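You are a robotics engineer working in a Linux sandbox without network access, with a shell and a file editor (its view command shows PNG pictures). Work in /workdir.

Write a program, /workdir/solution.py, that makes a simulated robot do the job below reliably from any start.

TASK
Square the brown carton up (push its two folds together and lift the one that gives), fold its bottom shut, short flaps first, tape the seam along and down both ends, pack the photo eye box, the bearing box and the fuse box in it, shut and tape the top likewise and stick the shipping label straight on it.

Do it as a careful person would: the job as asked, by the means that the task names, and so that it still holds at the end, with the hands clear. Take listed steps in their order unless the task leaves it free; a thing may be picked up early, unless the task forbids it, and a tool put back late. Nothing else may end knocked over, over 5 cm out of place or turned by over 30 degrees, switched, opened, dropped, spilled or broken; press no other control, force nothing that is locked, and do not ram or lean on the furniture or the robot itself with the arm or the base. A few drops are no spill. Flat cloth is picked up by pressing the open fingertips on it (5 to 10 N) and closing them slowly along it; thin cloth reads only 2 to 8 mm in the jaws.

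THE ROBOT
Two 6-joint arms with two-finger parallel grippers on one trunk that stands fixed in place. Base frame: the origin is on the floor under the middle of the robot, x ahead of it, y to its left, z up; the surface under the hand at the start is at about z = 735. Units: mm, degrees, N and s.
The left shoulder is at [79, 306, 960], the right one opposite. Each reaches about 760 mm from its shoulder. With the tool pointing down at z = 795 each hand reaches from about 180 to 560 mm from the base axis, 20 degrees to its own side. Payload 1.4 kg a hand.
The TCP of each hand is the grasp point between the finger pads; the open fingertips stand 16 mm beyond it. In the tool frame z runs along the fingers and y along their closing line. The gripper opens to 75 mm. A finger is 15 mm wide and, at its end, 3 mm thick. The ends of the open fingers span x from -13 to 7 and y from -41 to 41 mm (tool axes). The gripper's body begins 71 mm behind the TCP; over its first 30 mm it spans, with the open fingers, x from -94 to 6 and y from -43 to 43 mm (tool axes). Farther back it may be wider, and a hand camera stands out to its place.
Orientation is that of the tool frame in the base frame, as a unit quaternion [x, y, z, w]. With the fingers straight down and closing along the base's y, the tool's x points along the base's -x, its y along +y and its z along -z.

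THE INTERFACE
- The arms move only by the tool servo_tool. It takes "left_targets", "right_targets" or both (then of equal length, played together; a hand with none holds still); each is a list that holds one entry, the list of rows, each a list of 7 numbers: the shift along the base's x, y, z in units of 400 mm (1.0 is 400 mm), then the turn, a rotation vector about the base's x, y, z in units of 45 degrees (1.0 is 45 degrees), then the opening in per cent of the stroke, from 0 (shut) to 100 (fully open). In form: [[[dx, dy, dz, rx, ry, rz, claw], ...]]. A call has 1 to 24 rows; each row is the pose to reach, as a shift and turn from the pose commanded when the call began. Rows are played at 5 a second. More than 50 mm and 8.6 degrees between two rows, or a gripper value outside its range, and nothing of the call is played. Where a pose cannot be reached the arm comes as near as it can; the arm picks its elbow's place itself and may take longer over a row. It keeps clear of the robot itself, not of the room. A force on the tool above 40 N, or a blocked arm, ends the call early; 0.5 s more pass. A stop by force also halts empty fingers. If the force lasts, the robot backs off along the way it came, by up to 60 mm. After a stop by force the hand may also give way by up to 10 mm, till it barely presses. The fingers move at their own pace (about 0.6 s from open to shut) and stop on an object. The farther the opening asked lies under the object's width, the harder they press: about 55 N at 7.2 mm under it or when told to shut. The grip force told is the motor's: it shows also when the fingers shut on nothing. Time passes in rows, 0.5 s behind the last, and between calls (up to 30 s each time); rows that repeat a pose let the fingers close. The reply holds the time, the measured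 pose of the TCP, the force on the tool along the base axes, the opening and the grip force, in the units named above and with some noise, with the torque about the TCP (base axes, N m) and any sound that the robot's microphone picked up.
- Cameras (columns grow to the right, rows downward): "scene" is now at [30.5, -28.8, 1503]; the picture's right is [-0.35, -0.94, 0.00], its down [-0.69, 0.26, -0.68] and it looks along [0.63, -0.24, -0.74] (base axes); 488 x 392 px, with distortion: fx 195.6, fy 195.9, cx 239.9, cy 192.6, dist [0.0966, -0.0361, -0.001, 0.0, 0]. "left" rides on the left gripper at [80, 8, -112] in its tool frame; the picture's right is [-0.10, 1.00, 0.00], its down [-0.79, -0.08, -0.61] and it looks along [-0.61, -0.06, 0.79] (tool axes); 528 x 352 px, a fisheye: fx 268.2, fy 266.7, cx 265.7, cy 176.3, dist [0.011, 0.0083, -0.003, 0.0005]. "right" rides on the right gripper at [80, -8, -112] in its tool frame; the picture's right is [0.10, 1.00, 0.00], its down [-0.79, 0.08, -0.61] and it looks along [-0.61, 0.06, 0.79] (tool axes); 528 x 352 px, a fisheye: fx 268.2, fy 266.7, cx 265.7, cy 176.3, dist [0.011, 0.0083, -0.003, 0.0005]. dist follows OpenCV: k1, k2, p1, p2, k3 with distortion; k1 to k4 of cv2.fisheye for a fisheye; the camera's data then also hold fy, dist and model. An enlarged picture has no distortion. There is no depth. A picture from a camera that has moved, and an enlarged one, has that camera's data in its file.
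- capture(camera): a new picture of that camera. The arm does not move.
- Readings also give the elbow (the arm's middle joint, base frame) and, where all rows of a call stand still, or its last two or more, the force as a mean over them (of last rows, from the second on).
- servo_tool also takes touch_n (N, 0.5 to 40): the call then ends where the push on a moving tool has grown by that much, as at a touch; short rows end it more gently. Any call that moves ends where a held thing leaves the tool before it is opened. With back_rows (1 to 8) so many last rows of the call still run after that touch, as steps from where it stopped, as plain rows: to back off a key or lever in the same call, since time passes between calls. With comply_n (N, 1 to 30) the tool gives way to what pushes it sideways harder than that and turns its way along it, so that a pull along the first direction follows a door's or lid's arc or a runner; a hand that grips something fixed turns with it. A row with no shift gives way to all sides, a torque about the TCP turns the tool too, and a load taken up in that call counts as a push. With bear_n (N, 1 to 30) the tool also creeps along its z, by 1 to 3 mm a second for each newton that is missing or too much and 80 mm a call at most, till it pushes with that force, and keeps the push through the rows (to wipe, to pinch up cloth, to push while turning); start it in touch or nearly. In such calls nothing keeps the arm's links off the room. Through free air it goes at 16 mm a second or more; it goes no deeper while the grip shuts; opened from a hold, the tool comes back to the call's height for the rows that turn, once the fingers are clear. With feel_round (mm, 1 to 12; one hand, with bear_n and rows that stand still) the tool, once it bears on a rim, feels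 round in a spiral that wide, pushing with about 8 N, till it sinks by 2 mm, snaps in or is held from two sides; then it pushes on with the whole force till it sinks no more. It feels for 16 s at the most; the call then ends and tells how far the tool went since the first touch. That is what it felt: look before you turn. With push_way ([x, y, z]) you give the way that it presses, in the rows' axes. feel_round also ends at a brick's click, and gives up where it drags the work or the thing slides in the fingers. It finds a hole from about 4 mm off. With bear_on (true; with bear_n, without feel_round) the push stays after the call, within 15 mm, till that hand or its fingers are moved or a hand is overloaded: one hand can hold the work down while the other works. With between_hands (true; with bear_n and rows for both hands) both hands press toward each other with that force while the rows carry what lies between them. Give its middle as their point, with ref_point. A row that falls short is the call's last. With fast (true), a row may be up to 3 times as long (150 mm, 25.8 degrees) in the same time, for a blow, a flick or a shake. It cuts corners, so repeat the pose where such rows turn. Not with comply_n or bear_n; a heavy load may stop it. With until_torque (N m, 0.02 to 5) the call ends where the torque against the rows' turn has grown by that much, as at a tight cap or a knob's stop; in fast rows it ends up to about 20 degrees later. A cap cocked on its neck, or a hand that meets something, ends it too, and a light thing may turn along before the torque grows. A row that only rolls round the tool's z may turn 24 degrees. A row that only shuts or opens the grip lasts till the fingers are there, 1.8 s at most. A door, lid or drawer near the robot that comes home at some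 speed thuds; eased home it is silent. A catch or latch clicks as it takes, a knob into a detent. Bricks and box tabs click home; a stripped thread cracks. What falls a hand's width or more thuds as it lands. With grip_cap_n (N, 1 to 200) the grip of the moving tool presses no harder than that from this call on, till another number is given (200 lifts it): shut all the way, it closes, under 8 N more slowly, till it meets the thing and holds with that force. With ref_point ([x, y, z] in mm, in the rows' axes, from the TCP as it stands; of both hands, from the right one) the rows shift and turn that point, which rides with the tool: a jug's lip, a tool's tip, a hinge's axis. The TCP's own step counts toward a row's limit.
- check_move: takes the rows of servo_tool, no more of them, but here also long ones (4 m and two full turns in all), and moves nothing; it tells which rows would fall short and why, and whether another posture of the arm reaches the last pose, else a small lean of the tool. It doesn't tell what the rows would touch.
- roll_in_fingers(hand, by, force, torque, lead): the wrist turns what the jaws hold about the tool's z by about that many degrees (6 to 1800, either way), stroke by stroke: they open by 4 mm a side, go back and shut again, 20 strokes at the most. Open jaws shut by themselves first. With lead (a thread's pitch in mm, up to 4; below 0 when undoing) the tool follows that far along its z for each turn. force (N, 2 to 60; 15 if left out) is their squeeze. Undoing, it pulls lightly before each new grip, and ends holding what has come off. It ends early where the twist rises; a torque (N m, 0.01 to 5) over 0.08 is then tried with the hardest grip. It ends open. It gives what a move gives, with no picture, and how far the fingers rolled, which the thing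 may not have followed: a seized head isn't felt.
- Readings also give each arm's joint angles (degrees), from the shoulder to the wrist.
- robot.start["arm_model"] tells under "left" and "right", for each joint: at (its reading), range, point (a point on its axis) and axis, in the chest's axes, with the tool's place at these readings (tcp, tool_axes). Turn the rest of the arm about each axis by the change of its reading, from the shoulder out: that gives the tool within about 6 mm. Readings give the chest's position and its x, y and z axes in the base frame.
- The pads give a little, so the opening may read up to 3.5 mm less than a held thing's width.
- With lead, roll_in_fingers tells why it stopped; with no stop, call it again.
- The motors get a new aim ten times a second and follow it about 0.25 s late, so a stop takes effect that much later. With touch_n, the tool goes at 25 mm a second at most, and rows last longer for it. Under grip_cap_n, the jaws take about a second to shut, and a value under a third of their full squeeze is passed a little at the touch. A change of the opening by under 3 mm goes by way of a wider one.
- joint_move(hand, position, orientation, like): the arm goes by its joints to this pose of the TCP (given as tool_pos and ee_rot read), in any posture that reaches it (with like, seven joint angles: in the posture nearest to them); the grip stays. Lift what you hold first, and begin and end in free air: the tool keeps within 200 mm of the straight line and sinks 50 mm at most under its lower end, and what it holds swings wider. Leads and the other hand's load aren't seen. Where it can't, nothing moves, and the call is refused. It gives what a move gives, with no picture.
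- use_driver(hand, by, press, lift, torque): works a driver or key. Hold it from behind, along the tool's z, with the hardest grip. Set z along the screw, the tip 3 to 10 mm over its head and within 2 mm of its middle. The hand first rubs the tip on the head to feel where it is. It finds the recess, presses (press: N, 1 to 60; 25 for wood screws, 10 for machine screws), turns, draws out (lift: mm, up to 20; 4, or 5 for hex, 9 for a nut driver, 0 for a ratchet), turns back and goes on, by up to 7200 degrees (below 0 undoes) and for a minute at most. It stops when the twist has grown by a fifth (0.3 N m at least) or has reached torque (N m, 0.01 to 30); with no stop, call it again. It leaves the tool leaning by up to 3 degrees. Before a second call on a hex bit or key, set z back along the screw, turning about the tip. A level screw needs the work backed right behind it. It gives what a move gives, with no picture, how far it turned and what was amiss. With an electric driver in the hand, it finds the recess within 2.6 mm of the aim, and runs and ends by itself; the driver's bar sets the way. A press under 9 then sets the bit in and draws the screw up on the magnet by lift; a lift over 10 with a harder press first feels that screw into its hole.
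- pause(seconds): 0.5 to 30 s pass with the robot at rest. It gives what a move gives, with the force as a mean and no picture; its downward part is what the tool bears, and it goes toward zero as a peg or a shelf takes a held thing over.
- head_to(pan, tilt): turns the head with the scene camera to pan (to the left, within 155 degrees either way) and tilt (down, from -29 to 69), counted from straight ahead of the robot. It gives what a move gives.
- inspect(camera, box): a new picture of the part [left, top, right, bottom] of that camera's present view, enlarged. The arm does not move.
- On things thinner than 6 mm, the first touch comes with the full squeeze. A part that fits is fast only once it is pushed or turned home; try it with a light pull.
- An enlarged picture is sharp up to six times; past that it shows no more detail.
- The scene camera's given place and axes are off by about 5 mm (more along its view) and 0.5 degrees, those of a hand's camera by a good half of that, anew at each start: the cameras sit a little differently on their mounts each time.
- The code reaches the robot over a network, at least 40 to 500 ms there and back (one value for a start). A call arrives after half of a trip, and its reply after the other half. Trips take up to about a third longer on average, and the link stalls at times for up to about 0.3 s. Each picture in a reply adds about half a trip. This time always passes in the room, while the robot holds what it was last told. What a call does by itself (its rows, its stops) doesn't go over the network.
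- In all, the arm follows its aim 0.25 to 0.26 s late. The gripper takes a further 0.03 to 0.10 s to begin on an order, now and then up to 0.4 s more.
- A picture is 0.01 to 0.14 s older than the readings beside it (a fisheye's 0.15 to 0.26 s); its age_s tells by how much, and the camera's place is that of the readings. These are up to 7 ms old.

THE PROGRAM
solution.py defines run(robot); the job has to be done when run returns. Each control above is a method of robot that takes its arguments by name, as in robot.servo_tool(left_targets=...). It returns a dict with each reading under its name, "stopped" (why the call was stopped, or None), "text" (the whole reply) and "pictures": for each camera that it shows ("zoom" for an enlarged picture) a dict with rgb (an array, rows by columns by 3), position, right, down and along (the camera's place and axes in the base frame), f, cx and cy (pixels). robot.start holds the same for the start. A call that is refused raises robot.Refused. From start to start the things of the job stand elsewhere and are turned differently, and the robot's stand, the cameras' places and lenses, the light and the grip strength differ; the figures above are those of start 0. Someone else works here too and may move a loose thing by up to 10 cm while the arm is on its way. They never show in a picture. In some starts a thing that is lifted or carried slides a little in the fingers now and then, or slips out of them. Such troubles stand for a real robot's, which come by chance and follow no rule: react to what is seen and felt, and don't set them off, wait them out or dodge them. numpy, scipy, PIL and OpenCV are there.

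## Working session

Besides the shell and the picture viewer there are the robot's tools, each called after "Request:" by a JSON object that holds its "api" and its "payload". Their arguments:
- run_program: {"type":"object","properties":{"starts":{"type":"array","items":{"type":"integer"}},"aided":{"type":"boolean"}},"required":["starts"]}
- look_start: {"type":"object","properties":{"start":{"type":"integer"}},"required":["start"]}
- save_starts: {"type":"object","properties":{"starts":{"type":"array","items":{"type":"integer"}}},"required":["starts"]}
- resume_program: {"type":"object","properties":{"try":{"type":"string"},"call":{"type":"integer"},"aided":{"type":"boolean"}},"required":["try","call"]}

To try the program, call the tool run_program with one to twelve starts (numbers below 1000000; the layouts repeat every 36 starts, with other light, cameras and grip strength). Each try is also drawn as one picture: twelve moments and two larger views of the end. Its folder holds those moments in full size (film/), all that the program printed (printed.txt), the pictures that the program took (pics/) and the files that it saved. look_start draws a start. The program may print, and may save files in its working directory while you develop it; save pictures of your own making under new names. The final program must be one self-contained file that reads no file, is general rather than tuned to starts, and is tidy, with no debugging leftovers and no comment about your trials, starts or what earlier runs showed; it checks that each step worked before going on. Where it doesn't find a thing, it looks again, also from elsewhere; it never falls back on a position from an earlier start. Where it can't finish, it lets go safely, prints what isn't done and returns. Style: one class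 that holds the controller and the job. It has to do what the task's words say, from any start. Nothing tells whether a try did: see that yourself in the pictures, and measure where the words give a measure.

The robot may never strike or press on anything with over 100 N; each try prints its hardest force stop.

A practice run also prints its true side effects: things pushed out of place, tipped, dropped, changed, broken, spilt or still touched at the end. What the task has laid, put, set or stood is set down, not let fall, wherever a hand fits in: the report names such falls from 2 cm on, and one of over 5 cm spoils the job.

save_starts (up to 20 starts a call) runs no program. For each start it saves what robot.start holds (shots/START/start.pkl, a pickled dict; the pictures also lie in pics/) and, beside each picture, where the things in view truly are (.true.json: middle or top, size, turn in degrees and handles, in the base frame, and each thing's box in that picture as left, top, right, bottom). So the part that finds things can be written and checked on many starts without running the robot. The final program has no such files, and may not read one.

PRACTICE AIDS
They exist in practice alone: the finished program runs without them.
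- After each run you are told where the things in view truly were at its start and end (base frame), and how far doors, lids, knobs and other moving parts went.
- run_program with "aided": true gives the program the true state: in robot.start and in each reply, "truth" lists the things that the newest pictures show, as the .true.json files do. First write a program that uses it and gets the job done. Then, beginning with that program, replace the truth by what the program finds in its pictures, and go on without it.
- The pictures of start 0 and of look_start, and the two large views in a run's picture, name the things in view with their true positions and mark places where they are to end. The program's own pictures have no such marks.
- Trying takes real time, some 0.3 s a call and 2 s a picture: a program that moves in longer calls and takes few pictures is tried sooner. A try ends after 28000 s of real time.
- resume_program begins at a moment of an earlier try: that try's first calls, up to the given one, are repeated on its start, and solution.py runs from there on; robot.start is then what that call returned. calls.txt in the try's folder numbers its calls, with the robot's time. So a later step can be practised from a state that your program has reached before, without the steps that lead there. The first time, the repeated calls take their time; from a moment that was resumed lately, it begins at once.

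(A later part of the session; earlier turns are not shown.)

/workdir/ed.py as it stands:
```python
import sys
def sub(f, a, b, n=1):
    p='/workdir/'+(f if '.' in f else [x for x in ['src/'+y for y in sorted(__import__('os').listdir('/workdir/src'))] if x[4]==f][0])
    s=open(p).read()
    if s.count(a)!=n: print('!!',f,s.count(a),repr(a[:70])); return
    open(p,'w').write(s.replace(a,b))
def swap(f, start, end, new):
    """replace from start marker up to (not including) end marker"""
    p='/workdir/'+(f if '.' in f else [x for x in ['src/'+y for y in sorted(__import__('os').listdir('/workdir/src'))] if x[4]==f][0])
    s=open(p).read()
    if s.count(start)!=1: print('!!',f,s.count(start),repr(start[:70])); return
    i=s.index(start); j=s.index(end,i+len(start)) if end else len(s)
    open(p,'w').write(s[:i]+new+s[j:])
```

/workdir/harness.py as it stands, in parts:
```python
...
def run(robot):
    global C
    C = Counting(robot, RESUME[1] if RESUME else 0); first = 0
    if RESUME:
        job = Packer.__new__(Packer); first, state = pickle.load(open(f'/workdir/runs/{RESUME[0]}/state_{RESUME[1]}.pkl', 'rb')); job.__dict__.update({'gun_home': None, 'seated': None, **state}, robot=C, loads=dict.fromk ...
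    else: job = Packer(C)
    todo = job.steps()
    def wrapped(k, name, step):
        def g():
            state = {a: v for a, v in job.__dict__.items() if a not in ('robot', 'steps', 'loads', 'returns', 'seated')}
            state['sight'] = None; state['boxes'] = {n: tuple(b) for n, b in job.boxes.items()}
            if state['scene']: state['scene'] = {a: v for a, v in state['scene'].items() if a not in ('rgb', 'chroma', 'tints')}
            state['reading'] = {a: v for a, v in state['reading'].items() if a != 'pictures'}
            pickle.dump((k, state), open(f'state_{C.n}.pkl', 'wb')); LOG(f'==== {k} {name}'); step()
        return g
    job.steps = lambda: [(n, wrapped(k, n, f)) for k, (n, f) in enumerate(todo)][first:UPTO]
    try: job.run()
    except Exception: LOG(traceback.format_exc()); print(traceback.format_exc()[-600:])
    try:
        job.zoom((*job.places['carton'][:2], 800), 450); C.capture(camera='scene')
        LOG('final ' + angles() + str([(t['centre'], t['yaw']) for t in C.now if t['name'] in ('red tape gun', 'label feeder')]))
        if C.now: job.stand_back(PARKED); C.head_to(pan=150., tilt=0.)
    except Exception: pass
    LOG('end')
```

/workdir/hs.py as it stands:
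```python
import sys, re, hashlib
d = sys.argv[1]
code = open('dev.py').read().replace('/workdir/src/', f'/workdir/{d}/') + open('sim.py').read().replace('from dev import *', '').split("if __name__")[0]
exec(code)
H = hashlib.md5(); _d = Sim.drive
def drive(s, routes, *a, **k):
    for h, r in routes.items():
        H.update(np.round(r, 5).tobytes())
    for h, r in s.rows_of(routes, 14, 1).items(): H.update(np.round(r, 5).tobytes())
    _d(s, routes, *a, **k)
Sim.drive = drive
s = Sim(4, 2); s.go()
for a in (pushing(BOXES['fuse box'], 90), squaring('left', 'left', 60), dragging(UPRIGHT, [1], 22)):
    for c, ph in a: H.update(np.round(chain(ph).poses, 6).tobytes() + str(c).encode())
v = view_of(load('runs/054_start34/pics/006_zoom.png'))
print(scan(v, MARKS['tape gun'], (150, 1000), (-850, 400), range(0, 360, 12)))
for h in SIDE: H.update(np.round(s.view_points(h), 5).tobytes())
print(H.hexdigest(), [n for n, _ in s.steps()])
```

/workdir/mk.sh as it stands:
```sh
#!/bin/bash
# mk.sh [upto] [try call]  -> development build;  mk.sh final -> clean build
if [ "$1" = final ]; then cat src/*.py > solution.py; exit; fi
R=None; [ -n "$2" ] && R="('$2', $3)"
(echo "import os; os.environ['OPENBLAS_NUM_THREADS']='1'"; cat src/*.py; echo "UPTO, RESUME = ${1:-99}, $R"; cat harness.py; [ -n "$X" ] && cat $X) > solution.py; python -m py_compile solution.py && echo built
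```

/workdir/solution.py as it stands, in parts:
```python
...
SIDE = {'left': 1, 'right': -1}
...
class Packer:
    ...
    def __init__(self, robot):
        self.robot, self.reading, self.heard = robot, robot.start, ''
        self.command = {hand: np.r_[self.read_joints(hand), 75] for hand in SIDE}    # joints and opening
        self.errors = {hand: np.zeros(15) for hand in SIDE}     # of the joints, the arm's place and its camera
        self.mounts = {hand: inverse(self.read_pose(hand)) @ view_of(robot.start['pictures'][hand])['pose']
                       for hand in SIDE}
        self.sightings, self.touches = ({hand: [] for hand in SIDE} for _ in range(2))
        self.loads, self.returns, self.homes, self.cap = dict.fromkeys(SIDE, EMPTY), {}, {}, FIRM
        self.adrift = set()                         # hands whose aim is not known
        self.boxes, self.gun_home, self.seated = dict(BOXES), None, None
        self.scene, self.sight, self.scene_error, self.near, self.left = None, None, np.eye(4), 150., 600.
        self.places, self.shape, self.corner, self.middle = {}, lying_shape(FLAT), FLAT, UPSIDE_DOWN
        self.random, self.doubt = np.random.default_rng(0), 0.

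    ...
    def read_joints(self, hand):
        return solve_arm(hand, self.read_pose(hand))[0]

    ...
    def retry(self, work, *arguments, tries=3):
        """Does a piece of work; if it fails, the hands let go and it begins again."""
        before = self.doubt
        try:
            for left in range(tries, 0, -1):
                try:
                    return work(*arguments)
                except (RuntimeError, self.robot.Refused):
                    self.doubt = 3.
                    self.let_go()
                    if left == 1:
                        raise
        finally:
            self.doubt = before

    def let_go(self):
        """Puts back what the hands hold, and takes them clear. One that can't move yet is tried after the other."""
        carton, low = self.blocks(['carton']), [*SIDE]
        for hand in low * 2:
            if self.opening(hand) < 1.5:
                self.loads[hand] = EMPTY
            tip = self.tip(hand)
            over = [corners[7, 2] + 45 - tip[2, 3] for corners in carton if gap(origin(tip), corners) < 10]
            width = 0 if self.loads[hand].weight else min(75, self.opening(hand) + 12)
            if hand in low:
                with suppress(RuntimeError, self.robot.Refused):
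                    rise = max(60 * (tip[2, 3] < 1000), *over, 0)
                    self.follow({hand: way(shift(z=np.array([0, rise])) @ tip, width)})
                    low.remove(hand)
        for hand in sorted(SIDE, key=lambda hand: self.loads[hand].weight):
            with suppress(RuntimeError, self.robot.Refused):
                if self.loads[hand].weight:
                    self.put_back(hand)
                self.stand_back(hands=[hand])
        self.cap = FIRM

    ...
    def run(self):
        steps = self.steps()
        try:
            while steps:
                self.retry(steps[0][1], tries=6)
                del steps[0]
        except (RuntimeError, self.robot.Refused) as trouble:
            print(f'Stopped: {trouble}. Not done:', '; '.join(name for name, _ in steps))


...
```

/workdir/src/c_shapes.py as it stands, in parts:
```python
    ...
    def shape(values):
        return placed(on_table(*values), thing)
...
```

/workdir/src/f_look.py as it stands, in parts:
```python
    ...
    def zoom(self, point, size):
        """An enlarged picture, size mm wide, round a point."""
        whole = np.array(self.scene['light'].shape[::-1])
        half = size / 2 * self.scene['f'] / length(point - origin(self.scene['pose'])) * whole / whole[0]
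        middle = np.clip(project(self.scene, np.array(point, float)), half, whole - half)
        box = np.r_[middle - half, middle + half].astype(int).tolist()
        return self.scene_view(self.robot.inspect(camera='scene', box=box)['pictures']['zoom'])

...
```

```bash
cd /workdir && sed -i 's/^for h in SIDE: H.update(np.round(s.view_points/s.survey()\nfor h in SIDE: H.update(np.round(s.view_points/' hs.py && (python hs.py src_054 > s1.txt 2>&1 &); cd /workdir; python hs.py src > s2.txt 2>&1; sleep 8; tail -3 s1.txt; tail -3 s2.txt
```

```text
4 done worst 7 square the carton up rows 3059
(np.float32(0.8826924), (np.int64(618), np.int64(-610), 348))
efe02c2fb957b871ec88c927cda787ef ['find the things', 'locate the hands', 'make room', 'square the carton up', 'stand it bottom up', 'fold the short flaps of the bottom', 'fold the long flaps and tape the seam of the bottom', 'lay it on end', 'set it upright', 'pack the photo eye box', 'pack the bearing box', 'pack the fuse box', 'fold the short flaps of the top', 'fold the long flaps and tape the seam of the top', 'put the tape gun back', 'lay the label on', 'press the label on']
4 done worst 7 square the carton up rows 3059
(np.float32(0.8826924), (np.int64(618), np.int64(-610), 348))
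efe02c2fb957b871ec88c927cda787ef ['find the things', 'locate the hands', 'make room', 'square the carton up', 'stand it bottom up', 'fold the short flaps of the bottom', 'fold the long flaps and tape the seam of the bottom', 'lay it on end', 'set it upright', 'pack the photo eye box', 'pack the bearing box', 'pack the fuse box', 'fold the short flaps of the top', 'fold the long flaps and tape the seam of the top', 'put the tape gun back', 'lay the label on', 'press the label on']
```

```bash
cd /workdir && grep -n "Refused" src/*.py && python - <<'E'
from ed import *
sub('e', "        self.command = {hand: np.r_[self.read_joints(hand), 75] for hand in SIDE}    # joints and opening\n",
 "        self.troubles = RuntimeError, ValueError, LookupError, robot.Refused         # a poor picture may give any\n"
 "        self.command = {hand: np.r_[self.read_joints(hand), 75] for hand in SIDE}    # joints and opening\n")
sub('g', "except (RuntimeError, self.robot.Refused):", "except self.troubles:")
sub('g', "suppress(RuntimeError, self.robot.Refused)", "suppress(*self.troubles)", 3)
sub('h', "except (RuntimeError, self.robot.Refused) as trouble:", "except self.troubles as trouble:")
sub('e', "# a poor picture may give any", "# what makes a step fail")
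E
grep -n "troubles" src/*.py; ./mk.sh final && python -m py_compile solution.py && awk 'length > 120' solution.py | wc -l; python sim.py "[28]" 0 4; grep -n -i -E "debug|trial|run 0|start[0-9]|todo|pickle|open\(|truth" solution.py; cp -r src src_055
```

```text
src/e_arms.py:160:            with suppress(self.robot.Refused):
src/g_job.py:10:                except (RuntimeError, self.robot.Refused):
src/g_job.py:28:                with suppress(RuntimeError, self.robot.Refused):
src/g_job.py:33:            with suppress(RuntimeError, self.robot.Refused):
src/g_job.py:261:                with suppress(RuntimeError, self.robot.Refused):
src/h_pack.py:184:        except (RuntimeError, self.robot.Refused) as trouble:
src/e_arms.py:34:        self.troubles = RuntimeError, ValueError, LookupError, robot.Refused         # what makes a step fail
src/g_job.py:10:                except self.troubles:
src/g_job.py:28:                with suppress(*self.troubles):
src/g_job.py:33:            with suppress(*self.troubles):
src/g_job.py:261:                with suppress(*self.troubles):
src/h_pack.py:184:        except self.troubles as trouble:
0
28 square the carton up   18.8s PUSH photo [ -4. -50.   0.] BOX photo [489.  49. -95.] BOX photo [ 509.  341. -347.] l0 r0 slide [358. -66. -96.] l2 r1
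28 done worst 3 square the carton up rows 169
258:                trial = score(best + move)
259:                if trial > top:
260:                    best, top = best + move, trial
585:    trials = np.atleast_2d(start).astype(float)
586:    best, costs = trials[:0], []
588:        best, costs = np.vstack([best, trials]), np.r_[costs, cost(trials)]
590:        trials = (best[random.integers(len(best), size=count)]
1940:            elif not self.break_open(plans):
1950:    def break_open(self, plans):
```

```bash
cd /workdir && sed -i "s/if a not in ('robot', 'steps', 'loads', 'returns', 'seated')/if a not in ('robot', 'steps', 'loads', 'returns', 'seated', 'troubles')/; s/\*\*state}, robot=C,/**state}, robot=C, troubles=(RuntimeError, ValueError, LookupError, C.Refused),/" harness.py && grep -c troubles harness.py; tail -12 solution.py
```

```text
2
    def run(self):
        steps = self.steps()
        try:
            while steps:
                self.retry(steps[0][1], tries=6)
                del steps[0]
        except self.troubles as trouble:
            print(f'Stopped: {trouble}. Not done:', '; '.join(name for name, _ in steps))


def run(robot):
    Packer(robot).run()
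```

Request:
{"api": "run_program", "payload": {"starts": [1000,1001,1002,1003,1004,1005,1006,1007,1008,1009,1010,1011], "aided": false}}

```text
start 1000: the program ran to its end; ended at 1193 s after 428 calls; force stops 0; side effects: none; picture: runs/055_start1000/film.png
truly, at the start (base frame, mm): brown carton middle [411.0, -125.0, 737.0], turned -90.0 degrees; photo eye box middle [493.0, 99.0, 754.0], turned -95.0 degrees; brown carton inside top [366.0, -125.0, 813.0], turned -90.0 degrees; bearing box middle [540.0, 239.0, 750.0], turned 59.0 degrees; fuse box middle [364.0, 247.0, 748.0], turned 115.0 degrees; shipping label middle [586.0, 125.0, 810.0], turned -90.0 degrees; brown carton left bottom flap middle [326.0, -90.0, 743.0], turned to 0.0 degrees (shut 90.0, open 0.0); brown carton front bottom flap middle [322.0, -125.0, 737.0], turned to 0.0 degrees (shut 90.0, open 0.0); brown carton left wall middle [411.0, -90.0, 743.0], turned to 2.0 degrees (shut 90.0, open 0.0); brown carton back bottom flap middle [322.0, -275.0, 746.0], turned to 0.0 degrees (shut 90.0, open 0.0); brown carton back wall middle [411.0, -275.0, 746.0], turned to 178.0 degrees (shut 90.0, open 0.0); label feeder middle [612.0, 125.0, 772.0], turned -90.0 degrees; brown carton left top flap middle [496.0, -90.0, 743.0], turned to 0.0 degrees (shut 90.0, open 0.0); brown carton front top flap middle [500.0, -125.0, 737.0], turned to 0.0 degrees (shut 90.0, open 0.0); brown carton back top flap middle [500.0, -275.0, 746.0], turned to 0.0 degrees (shut 90.0, open 0.0)
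truly, at the end (base frame, mm): brown carton middle [416.0, -15.0, 787.0], turned 17.0 degrees; fuse box middle [486.0, -105.0, 755.0], turned -163.0 degrees; shipping label middle [432.0, -62.0, 840.0], turned -73.0 degrees; red tape gun middle [434.0, -536.0, 764.0], turned 10.0 degrees; brown carton left top flap middle [369.0, -109.0, 832.0], turned to 93.3 degrees (shut 90.0, open 0.0); brown carton back wall middle [464.0, -161.0, 787.0], turned to 91.3 degrees (shut 90.0, open 0.0); brown carton left wall middle [333.0, -121.0, 787.0], turned to 88.7 degrees (shut 90.0, open 0.0); brown carton back top flap middle [453.0, -124.0, 838.0], turned to 90.2 degrees (shut 90.0, open 0.0)
truly, parts that move: brown carton left bottom flap turns from 90 (shut) to 0 (open) degrees: 0 at the start, 0 to 156.7 on the way, 89.7 at the end; brown carton front bottom flap turns from 90 (shut) to 0 (open) degrees: 0 at the start, 0 to 90.5 on the way, 90 at the end; brown carton left wall turns from 90 (shut) to 0 (open) degrees: 2 at the start, 2 to 135 on the way, 88.7 at the end; brown carton back bottom flap turns from 90 (shut) to 0 (open) degrees: 0 at the start, -1.5 to 90.6 on the way, 90 at the end; brown carton back wall turns from 90 (shut) to 0 (open) degrees: 178 at the start, 45 to 178 on the way, 91.3 at the end; brown carton left top flap turns from 90 (shut) to 0 (open) degrees: 0 at the start, -1.4 to 157.2 on the way, 93.3 at the end; brown carton front top flap turns from 90 (shut) to 0 (open) degrees: 0 at the start, -3.6 to 90.5 on the way, 90.4 at the end; brown carton back top flap turns from 90 (shut) to 0 (open) degrees: 0 at the start, -0.6 to 90.6 on the way, 90.2 at the end

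start 1001: the program ran to its end; ended at 1101 s after 452 calls; force stops 0; side effects: none; picture: runs/055_start1001/film.png
truly, at the start (base frame, mm): brown carton middle [477.0, -256.0, 737.0], turned -107.0 degrees; photo eye box middle [439.0, -15.0, 754.0], turned -15.0 degrees; brown carton inside top [434.0, -243.0, 813.0], turned -107.0 degrees; bearing box middle [305.0, -9.0, 750.0], turned 137.0 degrees; fuse box middle [383.0, 87.0, 748.0], turned -5.0 degrees; shipping label middle [493.0, 109.0, 810.0], turned -73.0 degrees; brown carton back bottom flap middle [349.0, -373.0, 746.0], turned to 0.0 degrees (shut 90.0, open 0.0); brown carton front bottom flap middle [392.0, -230.0, 737.0], turned to 0.0 degrees (shut 90.0, open 0.0); brown carton left bottom flap middle [406.0, -197.0, 743.0], turned to 0.0 degrees (shut 90.0, open 0.0); brown carton back wall middle [434.0, -399.0, 746.0], turned to 178.0 degrees (shut 90.0, open 0.0); brown carton left wall middle [487.0, -222.0, 743.0], turned to 2.0 degrees (shut 90.0, open 0.0); brown carton back top flap middle [518.0, -425.0, 746.0], turned to 0.0 degrees (shut 90.0, open 0.0); brown carton front top flap middle [562.0, -281.0, 737.0], turned to 0.0 degrees (shut 90.0, open 0.0); brown carton left top flap middle [569.0, -247.0, 743.0], turned to 0.0 degrees (shut 90.0, open 0.0); label feeder middle [518.0, 117.0, 772.0], turned -73.0 degrees
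truly, at the end (base frame, mm): brown carton middle [432.0, -152.0, 787.0], turned -167.0 degrees; fuse box middle [451.0, -96.0, 755.0], turned 13.0 degrees; shipping label middle [416.0, -110.0, 840.0], turned -76.0 degrees; red tape gun middle [516.0, -610.0, 764.0], turned -11.0 degrees; brown carton front top flap middle [423.0, -115.0, 838.0], turned to 90.3 degrees (shut 90.0, open 0.0)
truly, parts that move: brown carton back bottom flap turns from 90 (shut) to 0 (open) degrees: 0 at the start, -1.4 to 90.4 on the way, 90 at the end; brown carton front bottom flap turns from 90 (shut) to 0 (open) degrees: 0 at the start, -1 to 90.5 on the way, 90 at the end; brown carton left bottom flap turns from 90 (shut) to 0 (open) degrees: 0 at the start, 0 to 159.7 on the way, 89.7 at the end; brown carton back wall turns from 90 (shut) to 0 (open) degrees: 178 at the start, 45 to 178 on the way, 92.6 at the end; brown carton left wall turns from 90 (shut) to 0 (open) degrees: 2 at the start, 2 to 135 on the way, 87.4 at the end; brown carton back top flap turns from 90 (shut) to 0 (open) degrees: 0 at the start, -2.7 to 90.3 on the way, 90.2 at the end; brown carton front top flap turns from 90 (shut) to 0 (open) degrees: 0 at the start, 0 to 90.4 on the way, 90.3 at the end; brown carton left top flap turns from 90 (shut) to 0 (open) degrees: 0 at the start, 0 to 155.5 on the way, 94.2 at the end

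start 1002: the program ran to its end; ended at 1210 s after 495 calls; force stops 0; side effects: none; picture: runs/055_start1002/film.png
truly, at the start (base frame, mm): brown carton middle [511.0, -175.0, 737.0], turned -90.0 degrees; photo eye box middle [393.0, 127.0, 754.0], turned -2.0 degrees; brown carton inside top [466.0, -175.0, 813.0], turned -90.0 degrees; bearing box middle [473.0, 216.0, 750.0], turned -81.0 degrees; fuse box middle [506.0, 34.0, 748.0], turned -103.0 degrees; shipping label middle [686.0, 75.0, 810.0], turned -90.0 degrees; brown carton front bottom flap middle [422.0, -175.0, 737.0], turned to 0.0 degrees (shut 90.0, open 0.0); brown carton left bottom flap middle [426.0, -140.0, 743.0], turned to 0.0 degrees (shut 90.0, open 0.0); brown carton back bottom flap middle [422.0, -325.0, 746.0], turned to 0.0 degrees (shut 90.0, open 0.0); brown carton left wall middle [511.0, -140.0, 743.0], turned to 2.0 degrees (shut 90.0, open 0.0); brown carton back wall middle [511.0, -325.0, 746.0], turned to 178.0 degrees (shut 90.0, open 0.0); brown carton left top flap middle [596.0, -140.0, 743.0], turned to 0.0 degrees (shut 90.0, open 0.0); brown carton front top flap middle [600.0, -175.0, 737.0], turned to 0.0 degrees (shut 90.0, open 0.0); brown carton back top flap middle [600.0, -325.0, 746.0], turned to 0.0 degrees (shut 90.0, open 0.0)
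truly, at the end (base frame, mm): brown carton middle [425.0, -40.0, 787.0], turned 7.0 degrees; fuse box middle [483.0, -144.0, 755.0], turned -173.0 degrees; shipping label middle [440.0, -146.0, 840.0], turned -83.0 degrees; red tape gun middle [551.0, -600.0, 764.0], turned 9.0 degrees; brown carton back wall middle [451.0, -192.0, 787.0], turned to 92.6 degrees (shut 90.0, open 0.0); brown carton back top flap middle [446.0, -154.0, 838.0], turned to 90.2 degrees (shut 90.0, open 0.0); brown carton left top flap middle [365.0, -124.0, 832.0], turned to 92.5 degrees (shut 90.0, open 0.0); brown carton left wall middle [327.0, -130.0, 787.0], turned to 87.4 degrees (shut 90.0, open 0.0)
truly, parts that move: brown carton front bottom flap turns from 90 (shut) to 0 (open) degrees: 0 at the start, -0.1 to 90.4 on the way, 90 at the end; brown carton left bottom flap turns from 90 (shut) to 0 (open) degrees: 0 at the start, 0 to 156.5 on the way, 89.7 at the end; brown carton back bottom flap turns from 90 (shut) to 0 (open) degrees: 0 at the start, 0 to 90.4 on the way, 90 at the end; brown carton left wall turns from 90 (shut) to 0 (open) degrees: 2 at the start, 2 to 135 on the way, 87.4 at the end; brown carton back wall turns from 90 (shut) to 0 (open) degrees: 178 at the start, 45 to 178 on the way, 92.6 at the end; brown carton left top flap turns from 90 (shut) to 0 (open) degrees: 0 at the start, 0 to 154.3 on the way, 92.5 at the end; brown carton front top flap turns from 90 (shut) to 0 (open) degrees: 0 at the start, -2.6 to 90.4 on the way, 90.1 at the end; brown carton back top flap turns from 90 (shut) to 0 (open) degrees: 0 at the start, 0 to 90.4 on the way, 90.2 at the end

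start 1003: the program ran to its end; ended at 1131 s after 437 calls; force stops 0; side effects: none; picture: runs/055_start1003/film.png
truly, at the start (base frame, mm): brown carton middle [523.0, -149.0, 737.0], turned -111.0 degrees; photo eye box middle [456.0, 249.0, 754.0], turned -17.0 degrees; brown carton inside top [481.0, -133.0, 813.0], turned -111.0 degrees; bearing box middle [454.0, 43.0, 750.0], turned 4.0 degrees; fuse box middle [559.0, 256.0, 748.0], turned 169.0 degrees; shipping label middle [636.0, 125.0, 810.0], turned -90.0 degrees; brown carton front bottom flap middle [440.0, -116.0, 737.0], turned to 0.0 degrees (shut 90.0, open 0.0); brown carton left bottom flap middle [456.0, -85.0, 743.0], turned to 0.0 degrees (shut 90.0, open 0.0); brown carton back bottom flap middle [385.0, -256.0, 746.0], turned to 0.0 degrees (shut 90.0, open 0.0); brown carton right bottom flap middle [376.0, -290.0, 739.0], turned to -0.0 degrees (shut 90.0, open 0.0); brown carton left wall middle [536.0, -116.0, 743.0], turned to 2.0 degrees (shut 90.0, open 0.0); brown carton back wall middle [468.0, -288.0, 746.0], turned to 178.0 degrees (shut 90.0, open 0.0); brown carton left top flap middle [615.0, -147.0, 743.0], turned to 0.0 degrees (shut 90.0, open 0.0); brown carton front top flap middle [605.0, -181.0, 737.0], turned to 0.0 degrees (shut 90.0, open 0.0); brown carton back top flap middle [551.0, -321.0, 746.0], turned to 0.0 degrees (shut 90.0, open 0.0)
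truly, at the end (base frame, mm): brown carton middle [390.0, -2.0, 787.0], turned 19.0 degrees; fuse box middle [458.0, -91.0, 755.0], turned -162.0 degrees; shipping label middle [405.0, -47.0, 840.0], turned -71.0 degrees; red tape gun middle [487.0, -538.0, 764.0], turned 8.0 degrees; brown carton back wall middle [445.0, -145.0, 787.0], turned to 92.3 degrees (shut 90.0, open 0.0); brown carton left top flap middle [347.0, -96.0, 834.0], turned to 90.0 degrees (shut 90.0, open 0.0)
truly, parts that move: brown carton front bottom flap turns from 90 (shut) to 0 (open) degrees: 0 at the start, -0.2 to 90.4 on the way, 90 at the end; brown carton left bottom flap turns from 90 (shut) to 0 (open) degrees: 0 at the start, 0 to 155.6 on the way, 89.7 at the end; brown carton back bottom flap turns from 90 (shut) to 0 (open) degrees: 0 at the start, 0 to 90.4 on the way, 90 at the end; brown carton right bottom flap turns from 90 (shut) to 0 (open) degrees: -0 at the start, -0 to 155.1 on the way, 89.7 at the end; brown carton left wall turns from 90 (shut) to 0 (open) degrees: 2 at the start, 2 to 135 on the way, 87.7 at the end; brown carton back wall turns from 90 (shut) to 0 (open) degrees: 178 at the start, 45 to 178 on the way, 92.3 at the end; brown carton left top flap turns from 90 (shut) to 0 (open) degrees: 0 at the start, -1.5 to 144.5 on the way, 90 at the end; brown carton front top flap turns from 90 (shut) to 0 (open) degrees: 0 at the start, -2.7 to 90.3 on the way, 90.3 at the end

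start 1004: the program ran to its end; ended at 1692 s after 617 calls; force stops 0; side effects: none; picture: runs/055_start1004/film.png
truly, at the start (base frame, mm): brown carton middle [411.0, -275.0, 737.0], turned -90.0 degrees; photo eye box middle [285.0, -68.0, 754.0], turned -164.0 degrees; brown carton inside top [366.0, -275.0, 813.0], turned -90.0 degrees; bearing box middle [382.0, -27.0, 750.0], turned 89.0 degrees; fuse box middle [584.0, -193.0, 748.0], turned 122.0 degrees; shipping label middle [586.0, -25.0, 810.0], turned -90.0 degrees; brown carton left bottom flap middle [326.0, -240.0, 743.0], turned to 0.0 degrees (shut 90.0, open 0.0); brown carton front bottom flap middle [322.0, -275.0, 737.0], turned to 0.0 degrees (shut 90.0, open 0.0); brown carton left wall middle [411.0, -240.0, 743.0], turned to 2.0 degrees (shut 90.0, open 0.0); brown carton back bottom flap middle [322.0, -425.0, 746.0], turned to 0.0 degrees (shut 90.0, open 0.0); brown carton back wall middle [411.0, -425.0, 746.0], turned to 178.0 degrees (shut 90.0, open 0.0); brown carton left top flap middle [496.0, -240.0, 743.0], turned to 0.0 degrees (shut 90.0, open 0.0); brown carton front top flap middle [500.0, -275.0, 737.0], turned to 0.0 degrees (shut 90.0, open 0.0); brown carton back top flap middle [500.0, -425.0, 746.0], turned to 0.0 degrees (shut 90.0, open 0.0); label feeder middle [612.0, -25.0, 772.0], turned -90.0 degrees
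truly, at the end (base frame, mm): brown carton middle [465.0, -271.0, 787.0], turned 177.0 degrees; fuse box middle [497.0, -226.0, 755.0], turned -1.0 degrees; shipping label middle [468.0, -161.0, 840.0], turned -94.0 degrees; red tape gun middle [450.0, -700.0, 764.0], turned 3.0 degrees; brown carton front top flap middle [468.0, -232.0, 838.0], turned to 90.3 degrees (shut 90.0, open 0.0); brown carton right top flap middle [393.0, -188.0, 832.0], turned to 93.2 degrees (shut 90.0, open 0.0); brown carton right wall middle [355.0, -187.0, 787.0], turned to 87.4 degrees (shut 90.0, open 0.0); brown carton back top flap middle [465.0, -155.0, 838.0], turned to 90.3 degrees (shut 90.0, open 0.0); brown carton left top flap middle [540.0, -199.0, 832.0], turned to 93.3 degrees (shut 90.0, open 0.0)
truly, parts that move: brown carton left bottom flap turns from 90 (shut) to 0 (open) degrees: 0 at the start, 0 to 158.2 on the way, 89.7 at the end; brown carton front bottom flap turns from 90 (shut) to 0 (open) degrees: 0 at the start, -1.5 to 90.5 on the way, 90 at the end; brown carton left wall turns from 90 (shut) to 0 (open) degrees: 2 at the start, 2 to 135 on the way, 87.4 at the end; brown carton back bottom flap turns from 90 (shut) to 0 (open) degrees: 0 at the start, -0.4 to 90.4 on the way, 90 at the end; brown carton back wall turns from 90 (shut) to 0 (open) degrees: 178 at the start, 45 to 178 on the way, 92.6 at the end; brown carton left top flap turns from 90 (shut) to 0 (open) degrees: 0 at the start, 0 to 154.3 on the way, 93.3 at the end; brown carton front top flap turns from 90 (shut) to 0 (open) degrees: 0 at the start, 0 to 90.4 on the way, 90.3 at the end; brown carton back top flap turns from 90 (shut) to 0 (open) degrees: 0 at the start, -4.8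 to 90.4 on the way, 90.3 at the end

start 1005: the program ran to its end; ended at 1175 s after 486 calls; force stops 0; side effects: none; picture: runs/055_start1005/film.png
truly, at the start (base frame, mm): brown carton middle [446.0, -234.0, 737.0], turned -108.0 degrees; photo eye box middle [330.0, 77.0, 754.0], turned 103.0 degrees; brown carton inside top [403.0, -220.0, 813.0], turned -108.0 degrees; bearing box middle [380.0, -28.0, 750.0], turned -84.0 degrees; fuse box middle [473.0, 114.0, 748.0], turned 157.0 degrees; shipping label middle [617.0, 17.0, 810.0], turned -100.0 degrees; brown carton left bottom flap middle [376.0, -174.0, 743.0], turned to 0.0 degrees (shut 90.0, open 0.0); brown carton front bottom flap middle [361.0, -207.0, 737.0], turned to 0.0 degrees (shut 90.0, open 0.0); brown carton left wall middle [456.0, -200.0, 743.0], turned to 2.0 degrees (shut 90.0, open 0.0); brown carton back bottom flap middle [315.0, -349.0, 746.0], turned to 0.0 degrees (shut 90.0, open 0.0); brown carton back wall middle [399.0, -377.0, 746.0], turned to 178.0 degrees (shut 90.0, open 0.0); brown carton left top flap middle [537.0, -227.0, 743.0], turned to 0.0 degrees (shut 90.0, open 0.0); brown carton front top flap middle [530.0, -261.0, 737.0], turned to 0.0 degrees (shut 90.0, open 0.0); brown carton back top flap middle [484.0, -404.0, 746.0], turned to 0.0 degrees (shut 90.0, open 0.0); label feeder middle [642.0, 12.0, 772.0], turned -100.0 degrees
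truly, at the end (base frame, mm): brown carton middle [404.0, -19.0, 787.0], turned -10.0 degrees; fuse box middle [427.0, -133.0, 755.0], turned 170.0 degrees; shipping label middle [388.0, -120.0, 840.0], turned -101.0 degrees; red tape gun middle [441.0, -678.0, 764.0], turned 18.0 degrees; brown carton back wall middle [383.0, -171.0, 787.0], turned to 92.5 degrees (shut 90.0, open 0.0); brown carton back top flap middle [390.0, -133.0, 838.0], turned to 90.2 degrees (shut 90.0, open 0.0)
truly, parts that move: brown carton left bottom flap turns from 90 (shut) to 0 (open) degrees: 0 at the start, 0 to 158.5 on the way, 89.7 at the end; brown carton front bottom flap turns from 90 (shut) to 0 (open) degrees: 0 at the start, -0.3 to 90.4 on the way, 90 at the end; brown carton left wall turns from 90 (shut) to 0 (open) degrees: 2 at the start, 2 to 135 on the way, 87.5 at the end; brown carton back bottom flap turns from 90 (shut) to 0 (open) degrees: 0 at the start, -0.3 to 90.4 on the way, 90 at the end; brown carton back wall turns from 90 (shut) to 0 (open) degrees: 178 at the start, 45 to 178 on the way, 92.5 at the end; brown carton left top flap turns from 90 (shut) to 0 (open) degrees: 0 at the start, -1.5 to 157.5 on the way, 92.7 at the end; brown carton front top flap turns from 90 (shut) to 0 (open) degrees: 0 at the start, -4.9 to 90.3 on the way, 90.3 at the end; brown carton back top flap turns from 90 (shut) to 0 (open) degrees: 0 at the start, -0.4 to 90.4 on the way, 90.2 at the end

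start 1006: the program ran to its end; ended at 1264 s after 501 calls; force stops 0; side effects: none; picture: runs/055_start1006/film.png
truly, at the start (base frame, mm): brown carton middle [533.0, -237.0, 737.0], turned -105.0 degrees; photo eye box middle [428.0, -16.0, 754.0], turned 96.0 degrees; brown carton inside top [490.0, -225.0, 813.0], turned -105.0 degrees; bearing box middle [478.0, 148.0, 750.0], turned -20.0 degrees; fuse box middle [516.0, 15.0, 748.0], turned -83.0 degrees; shipping label middle [745.0, -81.0, 810.0], turned -57.0 degrees; brown carton left bottom flap middle [460.0, -180.0, 743.0], turned to 0.0 degrees (shut 90.0, open 0.0); brown carton front bottom flap middle [447.0, -213.0, 737.0], turned to 0.0 degrees (shut 90.0, open 0.0); brown carton back bottom flap middle [408.0, -358.0, 746.0], turned to 0.0 degrees (shut 90.0, open 0.0); brown carton right bottom flap middle [402.0, -393.0, 739.0], turned to -0.0 degrees (shut 90.0, open 0.0); brown carton left wall middle [542.0, -203.0, 743.0], turned to 2.0 degrees (shut 90.0, open 0.0); brown carton back wall middle [494.0, -381.0, 746.0], turned to 178.0 degrees (shut 90.0, open 0.0); brown carton left top flap middle [624.0, -225.0, 743.0], turned to 0.0 degrees (shut 90.0, open 0.0); brown carton front top flap middle [618.0, -260.0, 737.0], turned to 0.0 degrees (shut 90.0, open 0.0); brown carton back top flap middle [579.0, -405.0, 746.0], turned to 0.0 degrees (shut 90.0, open 0.0)
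truly, at the end (base frame, mm): brown carton middle [471.0, 145.0, 787.0], turned 1.0 degrees; fuse box middle [517.0, 35.0, 755.0], turned -180.0 degrees; shipping label middle [474.0, 102.0, 840.0], turned -88.0 degrees; red tape gun middle [595.0, -605.0, 764.0], turned -7.0 degrees; brown carton front top flap middle [472.0, 107.0, 838.0], turned to 90.3 degrees (shut 90.0, open 0.0)
truly, parts that move: brown carton left bottom flap turns from 90 (shut) to 0 (open) degrees: 0 at the start, 0 to 156.6 on the way, 89.7 at the end; brown carton front bottom flap turns from 90 (shut) to 0 (open) degrees: 0 at the start, 0 to 90.4 on the way, 90 at the end; brown carton back bottom flap turns from 90 (shut) to 0 (open) degrees: 0 at the start, 0 to 90.4 on the way, 90 at the end; brown carton right bottom flap turns from 90 (shut) to 0 (open) degrees: -0 at the start, -0 to 154.5 on the way, 89.7 at the end; brown carton left wall turns from 90 (shut) to 0 (open) degrees: 2 at the start, 2 to 135 on the way, 87.5 at the end; brown carton back wall turns from 90 (shut) to 0 (open) degrees: 178 at the start, 45 to 178 on the way, 92.5 at the end; brown carton left top flap turns from 90 (shut) to 0 (open) degrees: 0 at the start, -1.4 to 154 on the way, 92.8 at the end; brown carton front top flap turns from 90 (shut) to 0 (open) degrees: 0 at the start, -2.4 to 90.4 on the way, 90.3 at the end

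start 1007: the program ran to its end; ended at 1146 s after 476 calls; force stops 0; side effects: none; picture: runs/055_start1007/film.png
truly, at the start (base frame, mm): brown carton middle [420.0, -218.0, 737.0], turned -85.0 degrees; photo eye box middle [444.0, 181.0, 754.0], turned 35.0 degrees; brown carton inside top [376.0, -222.0, 813.0], turned -85.0 degrees; bearing box middle [487.0, -38.0, 750.0], turned -170.0 degrees; fuse box middle [401.0, -25.0, 748.0], turned 1.0 degrees; shipping label middle [649.0, 47.0, 810.0], turned -119.0 degrees; brown carton left bottom flap middle [333.0, -190.0, 743.0], turned to 0.0 degrees (shut 90.0, open 0.0); brown carton front bottom flap middle [332.0, -226.0, 737.0], turned to 0.0 degrees (shut 90.0, open 0.0); brown carton left wall middle [417.0, -183.0, 743.0], turned to 2.0 degrees (shut 90.0, open 0.0); brown carton back bottom flap middle [344.0, -375.0, 746.0], turned to 0.0 degrees (shut 90.0, open 0.0); brown carton left top flap middle [502.0, -176.0, 743.0], turned to 0.0 degrees (shut 90.0, open 0.0); brown carton back wall middle [432.0, -368.0, 746.0], turned to 178.0 degrees (shut 90.0, open 0.0); brown carton front top flap middle [509.0, -211.0, 737.0], turned to 0.0 degrees (shut 90.0, open 0.0); brown carton back top flap middle [521.0, -360.0, 746.0], turned to 0.0 degrees (shut 90.0, open 0.0)
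truly, at the end (base frame, mm): brown carton middle [388.0, -8.0, 787.0], turned 19.0 degrees; fuse box middle [459.0, -97.0, 755.0], turned 18.0 degrees; shipping label middle [424.0, -112.0, 840.0], turned -71.0 degrees; red tape gun middle [544.0, -673.0, 764.0], turned 24.0 degrees; brown carton left top flap middle [347.0, -103.0, 832.0], turned to 92.9 degrees (shut 90.0, open 0.0); brown carton back wall middle [445.0, -151.0, 787.0], turned to 92.3 degrees (shut 90.0, open 0.0); brown carton left wall middle [311.0, -117.0, 787.0], turned to 87.7 degrees (shut 90.0, open 0.0); brown carton back top flap middle [432.0, -115.0, 838.0], turned to 90.2 degrees (shut 90.0, open 0.0)
truly, parts that move: brown carton left bottom flap turns from 90 (shut) to 0 (open) degrees: 0 at the start, 0 to 157.6 on the way, 89.7 at the end; brown carton front bottom flap turns from 90 (shut) to 0 (open) degrees: 0 at the start, -0.3 to 90.4 on the way, 90 at the end; brown carton left wall turns from 90 (shut) to 0 (open) degrees: 2 at the start, 2 to 135 on the way, 87.7 at the end; brown carton back bottom flap turns from 90 (shut) to 0 (open) degrees: 0 at the start, -1.5 to 90.4 on the way, 90 at the end; brown carton left top flap turns from 90 (shut) to 0 (open) degrees: 0 at the start, -1.3 to 154.4 on the way, 92.9 at the end; brown carton back wall turns from 90 (shut) to 0 (open) degrees: 178 at the start, 45 to 178 on the way, 92.3 at the end; brown carton front top flap turns from 90 (shut) to 0 (open) degrees: 0 at the start, -3.5 to 90.4 on the way, 90.3 at the end; brown carton back top flap turns from 90 (shut) to 0 (open) degrees: 0 at the start, 0 to 90.5 on the way, 90.2 at the end

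start 1008: the program ran to its end; ended at 1246 s after 514 calls; force stops 0; side effects: none; picture: runs/055_start1008/film.png
truly, at the start (base frame, mm): brown carton middle [459.0, -256.0, 737.0], turned -82.0 degrees; photo eye box middle [545.0, 32.0, 754.0], turned -91.0 degrees; brown carton inside top [415.0, -262.0, 813.0], turned -82.0 degrees; bearing box middle [413.0, -49.0, 750.0], turned 57.0 degrees; fuse box middle [400.0, 49.0, 748.0], turned 165.0 degrees; shipping label middle [682.0, -18.0, 810.0], turned -58.0 degrees; brown carton left bottom flap middle [370.0, -233.0, 743.0], turned to 0.0 degrees (shut 90.0, open 0.0); brown carton front bottom flap middle [371.0, -268.0, 737.0], turned to 0.0 degrees (shut 90.0, open 0.0); brown carton left wall middle [455.0, -221.0, 743.0], turned to 2.0 degrees (shut 90.0, open 0.0); brown carton back bottom flap middle [392.0, -416.0, 746.0], turned to 0.0 degrees (shut 90.0, open 0.0); brown carton left top flap middle [539.0, -209.0, 743.0], turned to 0.0 degrees (shut 90.0, open 0.0); brown carton back wall middle [480.0, -404.0, 746.0], turned to 178.0 degrees (shut 90.0, open 0.0); brown carton front top flap middle [547.0, -244.0, 737.0], turned to 0.0 degrees (shut 90.0, open 0.0); brown carton back top flap middle [568.0, -392.0, 746.0], turned to 0.0 degrees (shut 90.0, open 0.0); red tape gun middle [474.0, -583.0, 764.0], turned 12.0 degrees
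truly, at the end (base frame, mm): brown carton middle [434.0, -94.0, 787.0], turned -159.0 degrees; fuse box middle [444.0, -42.0, 755.0], turned -159.0 degrees; shipping label middle [417.0, -49.0, 840.0], turned -68.0 degrees; red tape gun middle [475.0, -588.0, 764.0], turned 12.0 degrees
truly, parts that move: brown carton left bottom flap turns from 90 (shut) to 0 (open) degrees: 0 at the start, 0 to 158.7 on the way, 89.7 at the end; brown carton front bottom flap turns from 90 (shut) to 0 (open) degrees: 0 at the start, 0 to 90.5 on the way, 90 at the end; brown carton left wall turns from 90 (shut) to 0 (open) degrees: 2 at the start, 2 to 135 on the way, 87.5 at the end; brown carton back bottom flap turns from 90 (shut) to 0 (open) degrees: 0 at the start, -1.5 to 90.4 on the way, 90 at the end; brown carton left top flap turns from 90 (shut) to 0 (open) degrees: 0 at the start, 0 to 153.4 on the way, 93 at the end; brown carton back wall turns from 90 (shut) to 0 (open) degrees: 178 at the start, 45 to 178 on the way, 92.5 at the end; brown carton front top flap turns from 90 (shut) to 0 (open) degrees: 0 at the start, 0 to 90.5 on the way, 90.3 at the end; brown carton back top flap turns from 90 (shut) to 0 (open) degrees: 0 at the start, -3.2 to 90.4 on the way, 90.2 at the end

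start 1009: the program ran to its end; ended at 1117 s after 446 calls; force stops 0; side effects: none; picture: runs/055_start1009/film.png
truly, at the start (base frame, mm): brown carton middle [337.0, -237.0, 737.0], turned -68.0 degrees; photo eye box middle [316.0, 56.0, 754.0], turned -19.0 degrees; brown carton inside top [296.0, -254.0, 813.0], turned -68.0 degrees; bearing box middle [434.0, 218.0, 750.0], turned 107.0 degrees; fuse box middle [563.0, -106.0, 748.0], turned -180.0 degrees; shipping label middle [568.0, 33.0, 810.0], turned -68.0 degrees; brown carton left wall middle [324.0, -204.0, 743.0], turned to 2.0 degrees (shut 90.0, open 0.0); brown carton left bottom flap middle [245.0, -236.0, 743.0], turned to 0.0 degrees (shut 90.0, open 0.0); brown carton front bottom flap middle [255.0, -270.0, 737.0], turned to 0.0 degrees (shut 90.0, open 0.0); brown carton left top flap middle [403.0, -172.0, 743.0], turned to 0.0 degrees (shut 90.0, open 0.0); brown carton front top flap middle [420.0, -203.0, 737.0], turned to 0.0 degrees (shut 90.0, open 0.0); brown carton back wall middle [394.0, -375.0, 746.0], turned to 178.0 degrees (shut 90.0, open 0.0); brown carton back bottom flap middle [312.0, -409.0, 746.0], turned to 0.0 degrees (shut 90.0, open 0.0); brown carton back top flap middle [476.0, -342.0, 746.0], turned to 0.0 degrees (shut 90.0, open 0.0); label feeder middle [592.0, 43.0, 772.0], turned -68.0 degrees; carton leaflet middle [652.0, -434.0, 868.0], turned -89.0 degrees
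truly, at the end (base frame, mm): brown carton middle [439.0, -151.0, 787.0], turned -8.0 degrees; fuse box middle [462.0, -264.0, 755.0], turned 172.0 degrees; shipping label middle [435.0, -197.0, 840.0], turned -98.0 degrees; red tape gun middle [367.0, -629.0, 764.0], turned 3.0 degrees; brown carton back top flap middle [429.0, -267.0, 838.0], turned to 90.1 degrees (shut 90.0, open 0.0); brown carton back wall middle [424.0, -304.0, 787.0], turned to 92.3 degrees (shut 90.0, open 0.0); brown carton left top flap middle [359.0, -217.0, 833.0], turned to 92.2 degrees (shut 90.0, open 0.0); brown carton left wall middle [321.0, -213.0, 787.0], turned to 87.7 degrees (shut 90.0, open 0.0); brown carton right top flap middle [504.0, -239.0, 832.0], turned to 92.8 degrees (shut 90.0, open 0.0); brown carton front top flap middle [434.0, -189.0, 838.0], turned to 90.3 degrees (shut 90.0, open 0.0); carton leaflet middle [652.0, -434.0, 868.0], turned -89.0 degrees; brown carton right wall middle [542.0, -243.0, 787.0], turned to 87.7 degrees (shut 90.0, open 0.0); brown carton front bottom flap middle [434.0, -189.0, 737.0], turned to 90.0 degrees (shut 90.0, open 0.0)
truly, parts that move: brown carton left wall turns from 90 (shut) to 0 (open) degrees: 2 at the start, 2 to 135 on the way, 87.7 at the end; brown carton left bottom flap turns from 90 (shut) to 0 (open) degrees: 0 at the start, 0 to 156.5 on the way, 89.7 at the end; brown carton front bottom flap turns from 90 (shut) to 0 (open) degrees: 0 at the start, 0 to 90.5 on the way, 90 at the end; brown carton left top flap turns from 90 (shut) to 0 (open) degrees: 0 at the start, -1.6 to 159.2 on the way, 92.2 at the end; brown carton front top flap turns from 90 (shut) to 0 (open) degrees: 0 at the start, -4.9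 to 90.4 on the way, 90.3 at the end; brown carton back wall turns from 90 (shut) to 0 (open) degrees: 178 at the start, 45 to 178 on the way, 92.3 at the end; brown carton back bottom flap turns from 90 (shut) to 0 (open) degrees: 0 at the start, -1.5 to 90.5 on the way, 90 at the end; brown carton back top flap turns from 90 (shut) to 0 (open) degrees: 0 at the start, -0.9 to 90.4 on the way, 90.1 at the end

start 1010: the program ran to its end; ended at 1029 s after 438 calls; force stops 0; side effects: none; picture: runs/055_start1010/film.png
truly, at the start (base frame, mm): brown carton middle [452.0, -105.0, 737.0], turned -106.0 degrees; photo eye box middle [467.0, 216.0, 754.0], turned 10.0 degrees; brown carton inside top [409.0, -93.0, 813.0], turned -106.0 degrees; bearing box middle [478.0, 68.0, 750.0], turned 49.0 degrees; fuse box middle [434.0, 335.0, 748.0], turned -135.0 degrees; shipping label middle [680.0, 175.0, 810.0], turned -120.0 degrees; brown carton front bottom flap middle [367.0, -81.0, 737.0], turned to 0.0 degrees (shut 90.0, open 0.0); brown carton left bottom flap middle [380.0, -48.0, 743.0], turned to 0.0 degrees (shut 90.0, open 0.0); brown carton back bottom flap middle [325.0, -225.0, 746.0], turned to 0.0 degrees (shut 90.0, open 0.0); brown carton right bottom flap middle [319.0, -259.0, 739.0], turned to -0.0 degrees (shut 90.0, open 0.0); brown carton left wall middle [462.0, -71.0, 743.0], turned to 2.0 degrees (shut 90.0, open 0.0); brown carton back wall middle [411.0, -249.0, 746.0], turned to 178.0 degrees (shut 90.0, open 0.0); brown carton left top flap middle [544.0, -95.0, 743.0], turned to 0.0 degrees (shut 90.0, open 0.0); brown carton front top flap middle [538.0, -130.0, 737.0], turned to 0.0 degrees (shut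 90.0, open 0.0); brown carton back top flap middle [496.0, -274.0, 746.0], turned to 0.0 degrees (shut 90.0, open 0.0)
truly, at the end (base frame, mm): brown carton middle [373.0, 9.0, 787.0], turned 15.0 degrees; fuse box middle [435.0, -85.0, 755.0], turned -166.0 degrees; shipping label middle [388.0, -38.0, 840.0], turned -75.0 degrees; red tape gun middle [502.0, -519.0, 764.0], turned 6.0 degrees
truly, parts that move: brown carton front bottom flap turns from 90 (shut) to 0 (open) degrees: 0 at the start, -1.4 to 90.4 on the way, 90 at the end; brown carton left bottom flap turns from 90 (shut) to 0 (open) degrees: 0 at the start, 0 to 154.8 on the way, 89.7 at the end; brown carton back bottom flap turns from 90 (shut) to 0 (open) degrees: 0 at the start, 0 to 90.4 on the way, 90 at the end; brown carton right bottom flap turns from 90 (shut) to 0 (open) degrees: -0 at the start, -0 to 154.7 on the way, 89.7 at the end; brown carton left wall turns from 90 (shut) to 0 (open) degrees: 2 at the start, 2 to 135 on the way, 87.5 at the end; brown carton back wall turns from 90 (shut) to 0 (open) degrees: 178 at the start, 45 to 178 on the way, 92.5 at the end; brown carton left top flap turns from 90 (shut) to 0 (open) degrees: 0 at the start, -1.4 to 154.9 on the way, 93.5 at the end; brown carton front top flap turns from 90 (shut) to 0 (open) degrees: 0 at the start, -3 to 90.4 on the way, 90.4 at the end

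start 1011: the program ran to its end; ended at 1305 s after 521 calls; force stops 1, the hardest at 40 N; side effects: none; picture: runs/055_start1011/film.png
truly, at the start (base frame, mm): brown carton middle [487.0, -222.0, 737.0], turned -78.0 degrees; photo eye box middle [314.0, -3.0, 754.0], turned -90.0 degrees; brown carton inside top [443.0, -231.0, 813.0], turned -78.0 degrees; bearing box middle [404.0, -13.0, 750.0], turned -138.0 degrees; fuse box middle [547.0, 15.0, 748.0], turned 91.0 degrees; shipping label middle [638.0, -34.0, 810.0], turned -92.0 degrees; brown carton left bottom flap middle [397.0, -205.0, 743.0], turned to 0.0 degrees (shut 90.0, open 0.0); brown carton front bottom flap middle [400.0, -240.0, 737.0], turned to 0.0 degrees (shut 90.0, open 0.0); brown carton left wall middle [480.0, -188.0, 743.0], turned to 2.0 degrees (shut 90.0, open 0.0); brown carton back bottom flap middle [430.0, -387.0, 746.0], turned to 0.0 degrees (shut 90.0, open 0.0); brown carton back wall middle [517.0, -369.0, 746.0], turned to 178.0 degrees (shut 90.0, open 0.0); brown carton left top flap middle [563.0, -171.0, 743.0], turned to 0.0 degrees (shut 90.0, open 0.0); brown carton front top flap middle [574.0, -204.0, 737.0], turned to 0.0 degrees (shut 90.0, open 0.0); brown carton back top flap middle [604.0, -351.0, 746.0], turned to 0.0 degrees (shut 90.0, open 0.0)
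truly, at the end (base frame, mm): brown carton middle [433.0, -79.0, 787.0], turned 2.0 degrees; fuse box middle [473.0, -188.0, 755.0], turned -179.0 degrees; shipping label middle [437.0, -183.0, 840.0], turned -88.0 degrees; red tape gun middle [520.0, -670.0, 764.0], turned 13.0 degrees; brown carton back wall middle [443.0, -232.0, 787.0], turned to 92.4 degrees (shut 90.0, open 0.0); brown carton back top flap middle [442.0, -194.0, 838.0], turned to 90.2 degrees (shut 90.0, open 0.0); brown carton left top flap middle [364.0, -156.0, 834.0], turned to 89.9 degrees (shut 90.0, open 0.0); brown carton left wall middle [326.0, -159.0, 787.0], turned to 87.6 degrees (shut 90.0, open 0.0); brown carton back bottom flap middle [442.0, -194.0, 737.0], turned to 90.0 degrees (shut 90.0, open 0.0)
truly, parts that move: brown carton left bottom flap turns from 90 (shut) to 0 (open) degrees: 0 at the start, 0 to 156.4 on the way, 89.7 at the end; brown carton front bottom flap turns from 90 (shut) to 0 (open) degrees: 0 at the start, 0 to 90.4 on the way, 90 at the end; brown carton left wall turns from 90 (shut) to 0 (open) degrees: 2 at the start, 2 to 135 on the way, 87.6 at the end; brown carton back bottom flap turns from 90 (shut) to 0 (open) degrees: 0 at the start, 0 to 90.4 on the way, 90 at the end; brown carton back wall turns from 90 (shut) to 0 (open) degrees: 178 at the start, 45 to 178 on the way, 92.4 at the end; brown carton left top flap turns from 90 (shut) to 0 (open) degrees: 0 at the start, -1.3 to 144.6 on the way, 89.9 at the end; brown carton front top flap turns from 90 (shut) to 0 (open) degrees: 0 at the start, -2.8 to 90.3 on the way, 90.2 at the end; brown carton back top flap turns from 90 (shut) to 0 (open) degrees: 0 at the start, -0.5 to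 90.4 on the way, 90.2 at the end
```

```bash
cd /workdir; for n in $(seq 1000 1011); do echo -n "$n: printed $(wc -c < runs/055_start$n/printed.txt) bytes; "; done; cat > fin2.py <<'E'
import sys, glob, cv2, numpy as np
run, starts = sys.argv[1], eval(sys.argv[2]); ims = []
for n in starts:
    im = cv2.imread(sorted(glob.glob(f'runs/{run}_start{n}/pics/*zoom.png'))[-1])
    h, w = im.shape[:2]
    im = cv2.resize(im[h//6:h*5//6, w//6:w*5//6], None, fx=1.15, fy=1.15, interpolation=cv2.INTER_CUBIC)
    cv2.putText(im, str(n), (5, 20), 0, .7, (0, 0, 255), 2); ims.append(im)
H, W = ims[0].shape[:2]; ims = [cv2.resize(i, (W, H)) for i in ims]; ims += [ims[0] * 0] * (-len(ims) % 4)
cv2.imwrite('v/m.png', np.vstack([np.hstack(ims[i:i + 4]) for i in range(0, len(ims), 4)]))
E
python fin2.py 055 "range(1000,1012)"; head -3 runs/055_start1011/calls.txt | cut -c1-300; grep -h -i -E "stop|thud" runs/055_start1011/calls.txt | cut -c1-200 | head
```

```text
1000: printed 0 bytes; 1001: printed 0 bytes; 1002: printed 0 bytes; 1003: printed 0 bytes; 1004: printed 0 bytes; 1005: printed 0 bytes; 1006: printed 0 bytes; 1007: printed 0 bytes; 1008: printed 0 bytes; 1009: printed 0 bytes; 1010: printed 0 bytes; 1011: printed 0 bytes; 1 4.7 s servo_tool
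2 5.9 s head_to
3 6.1 s capture
```

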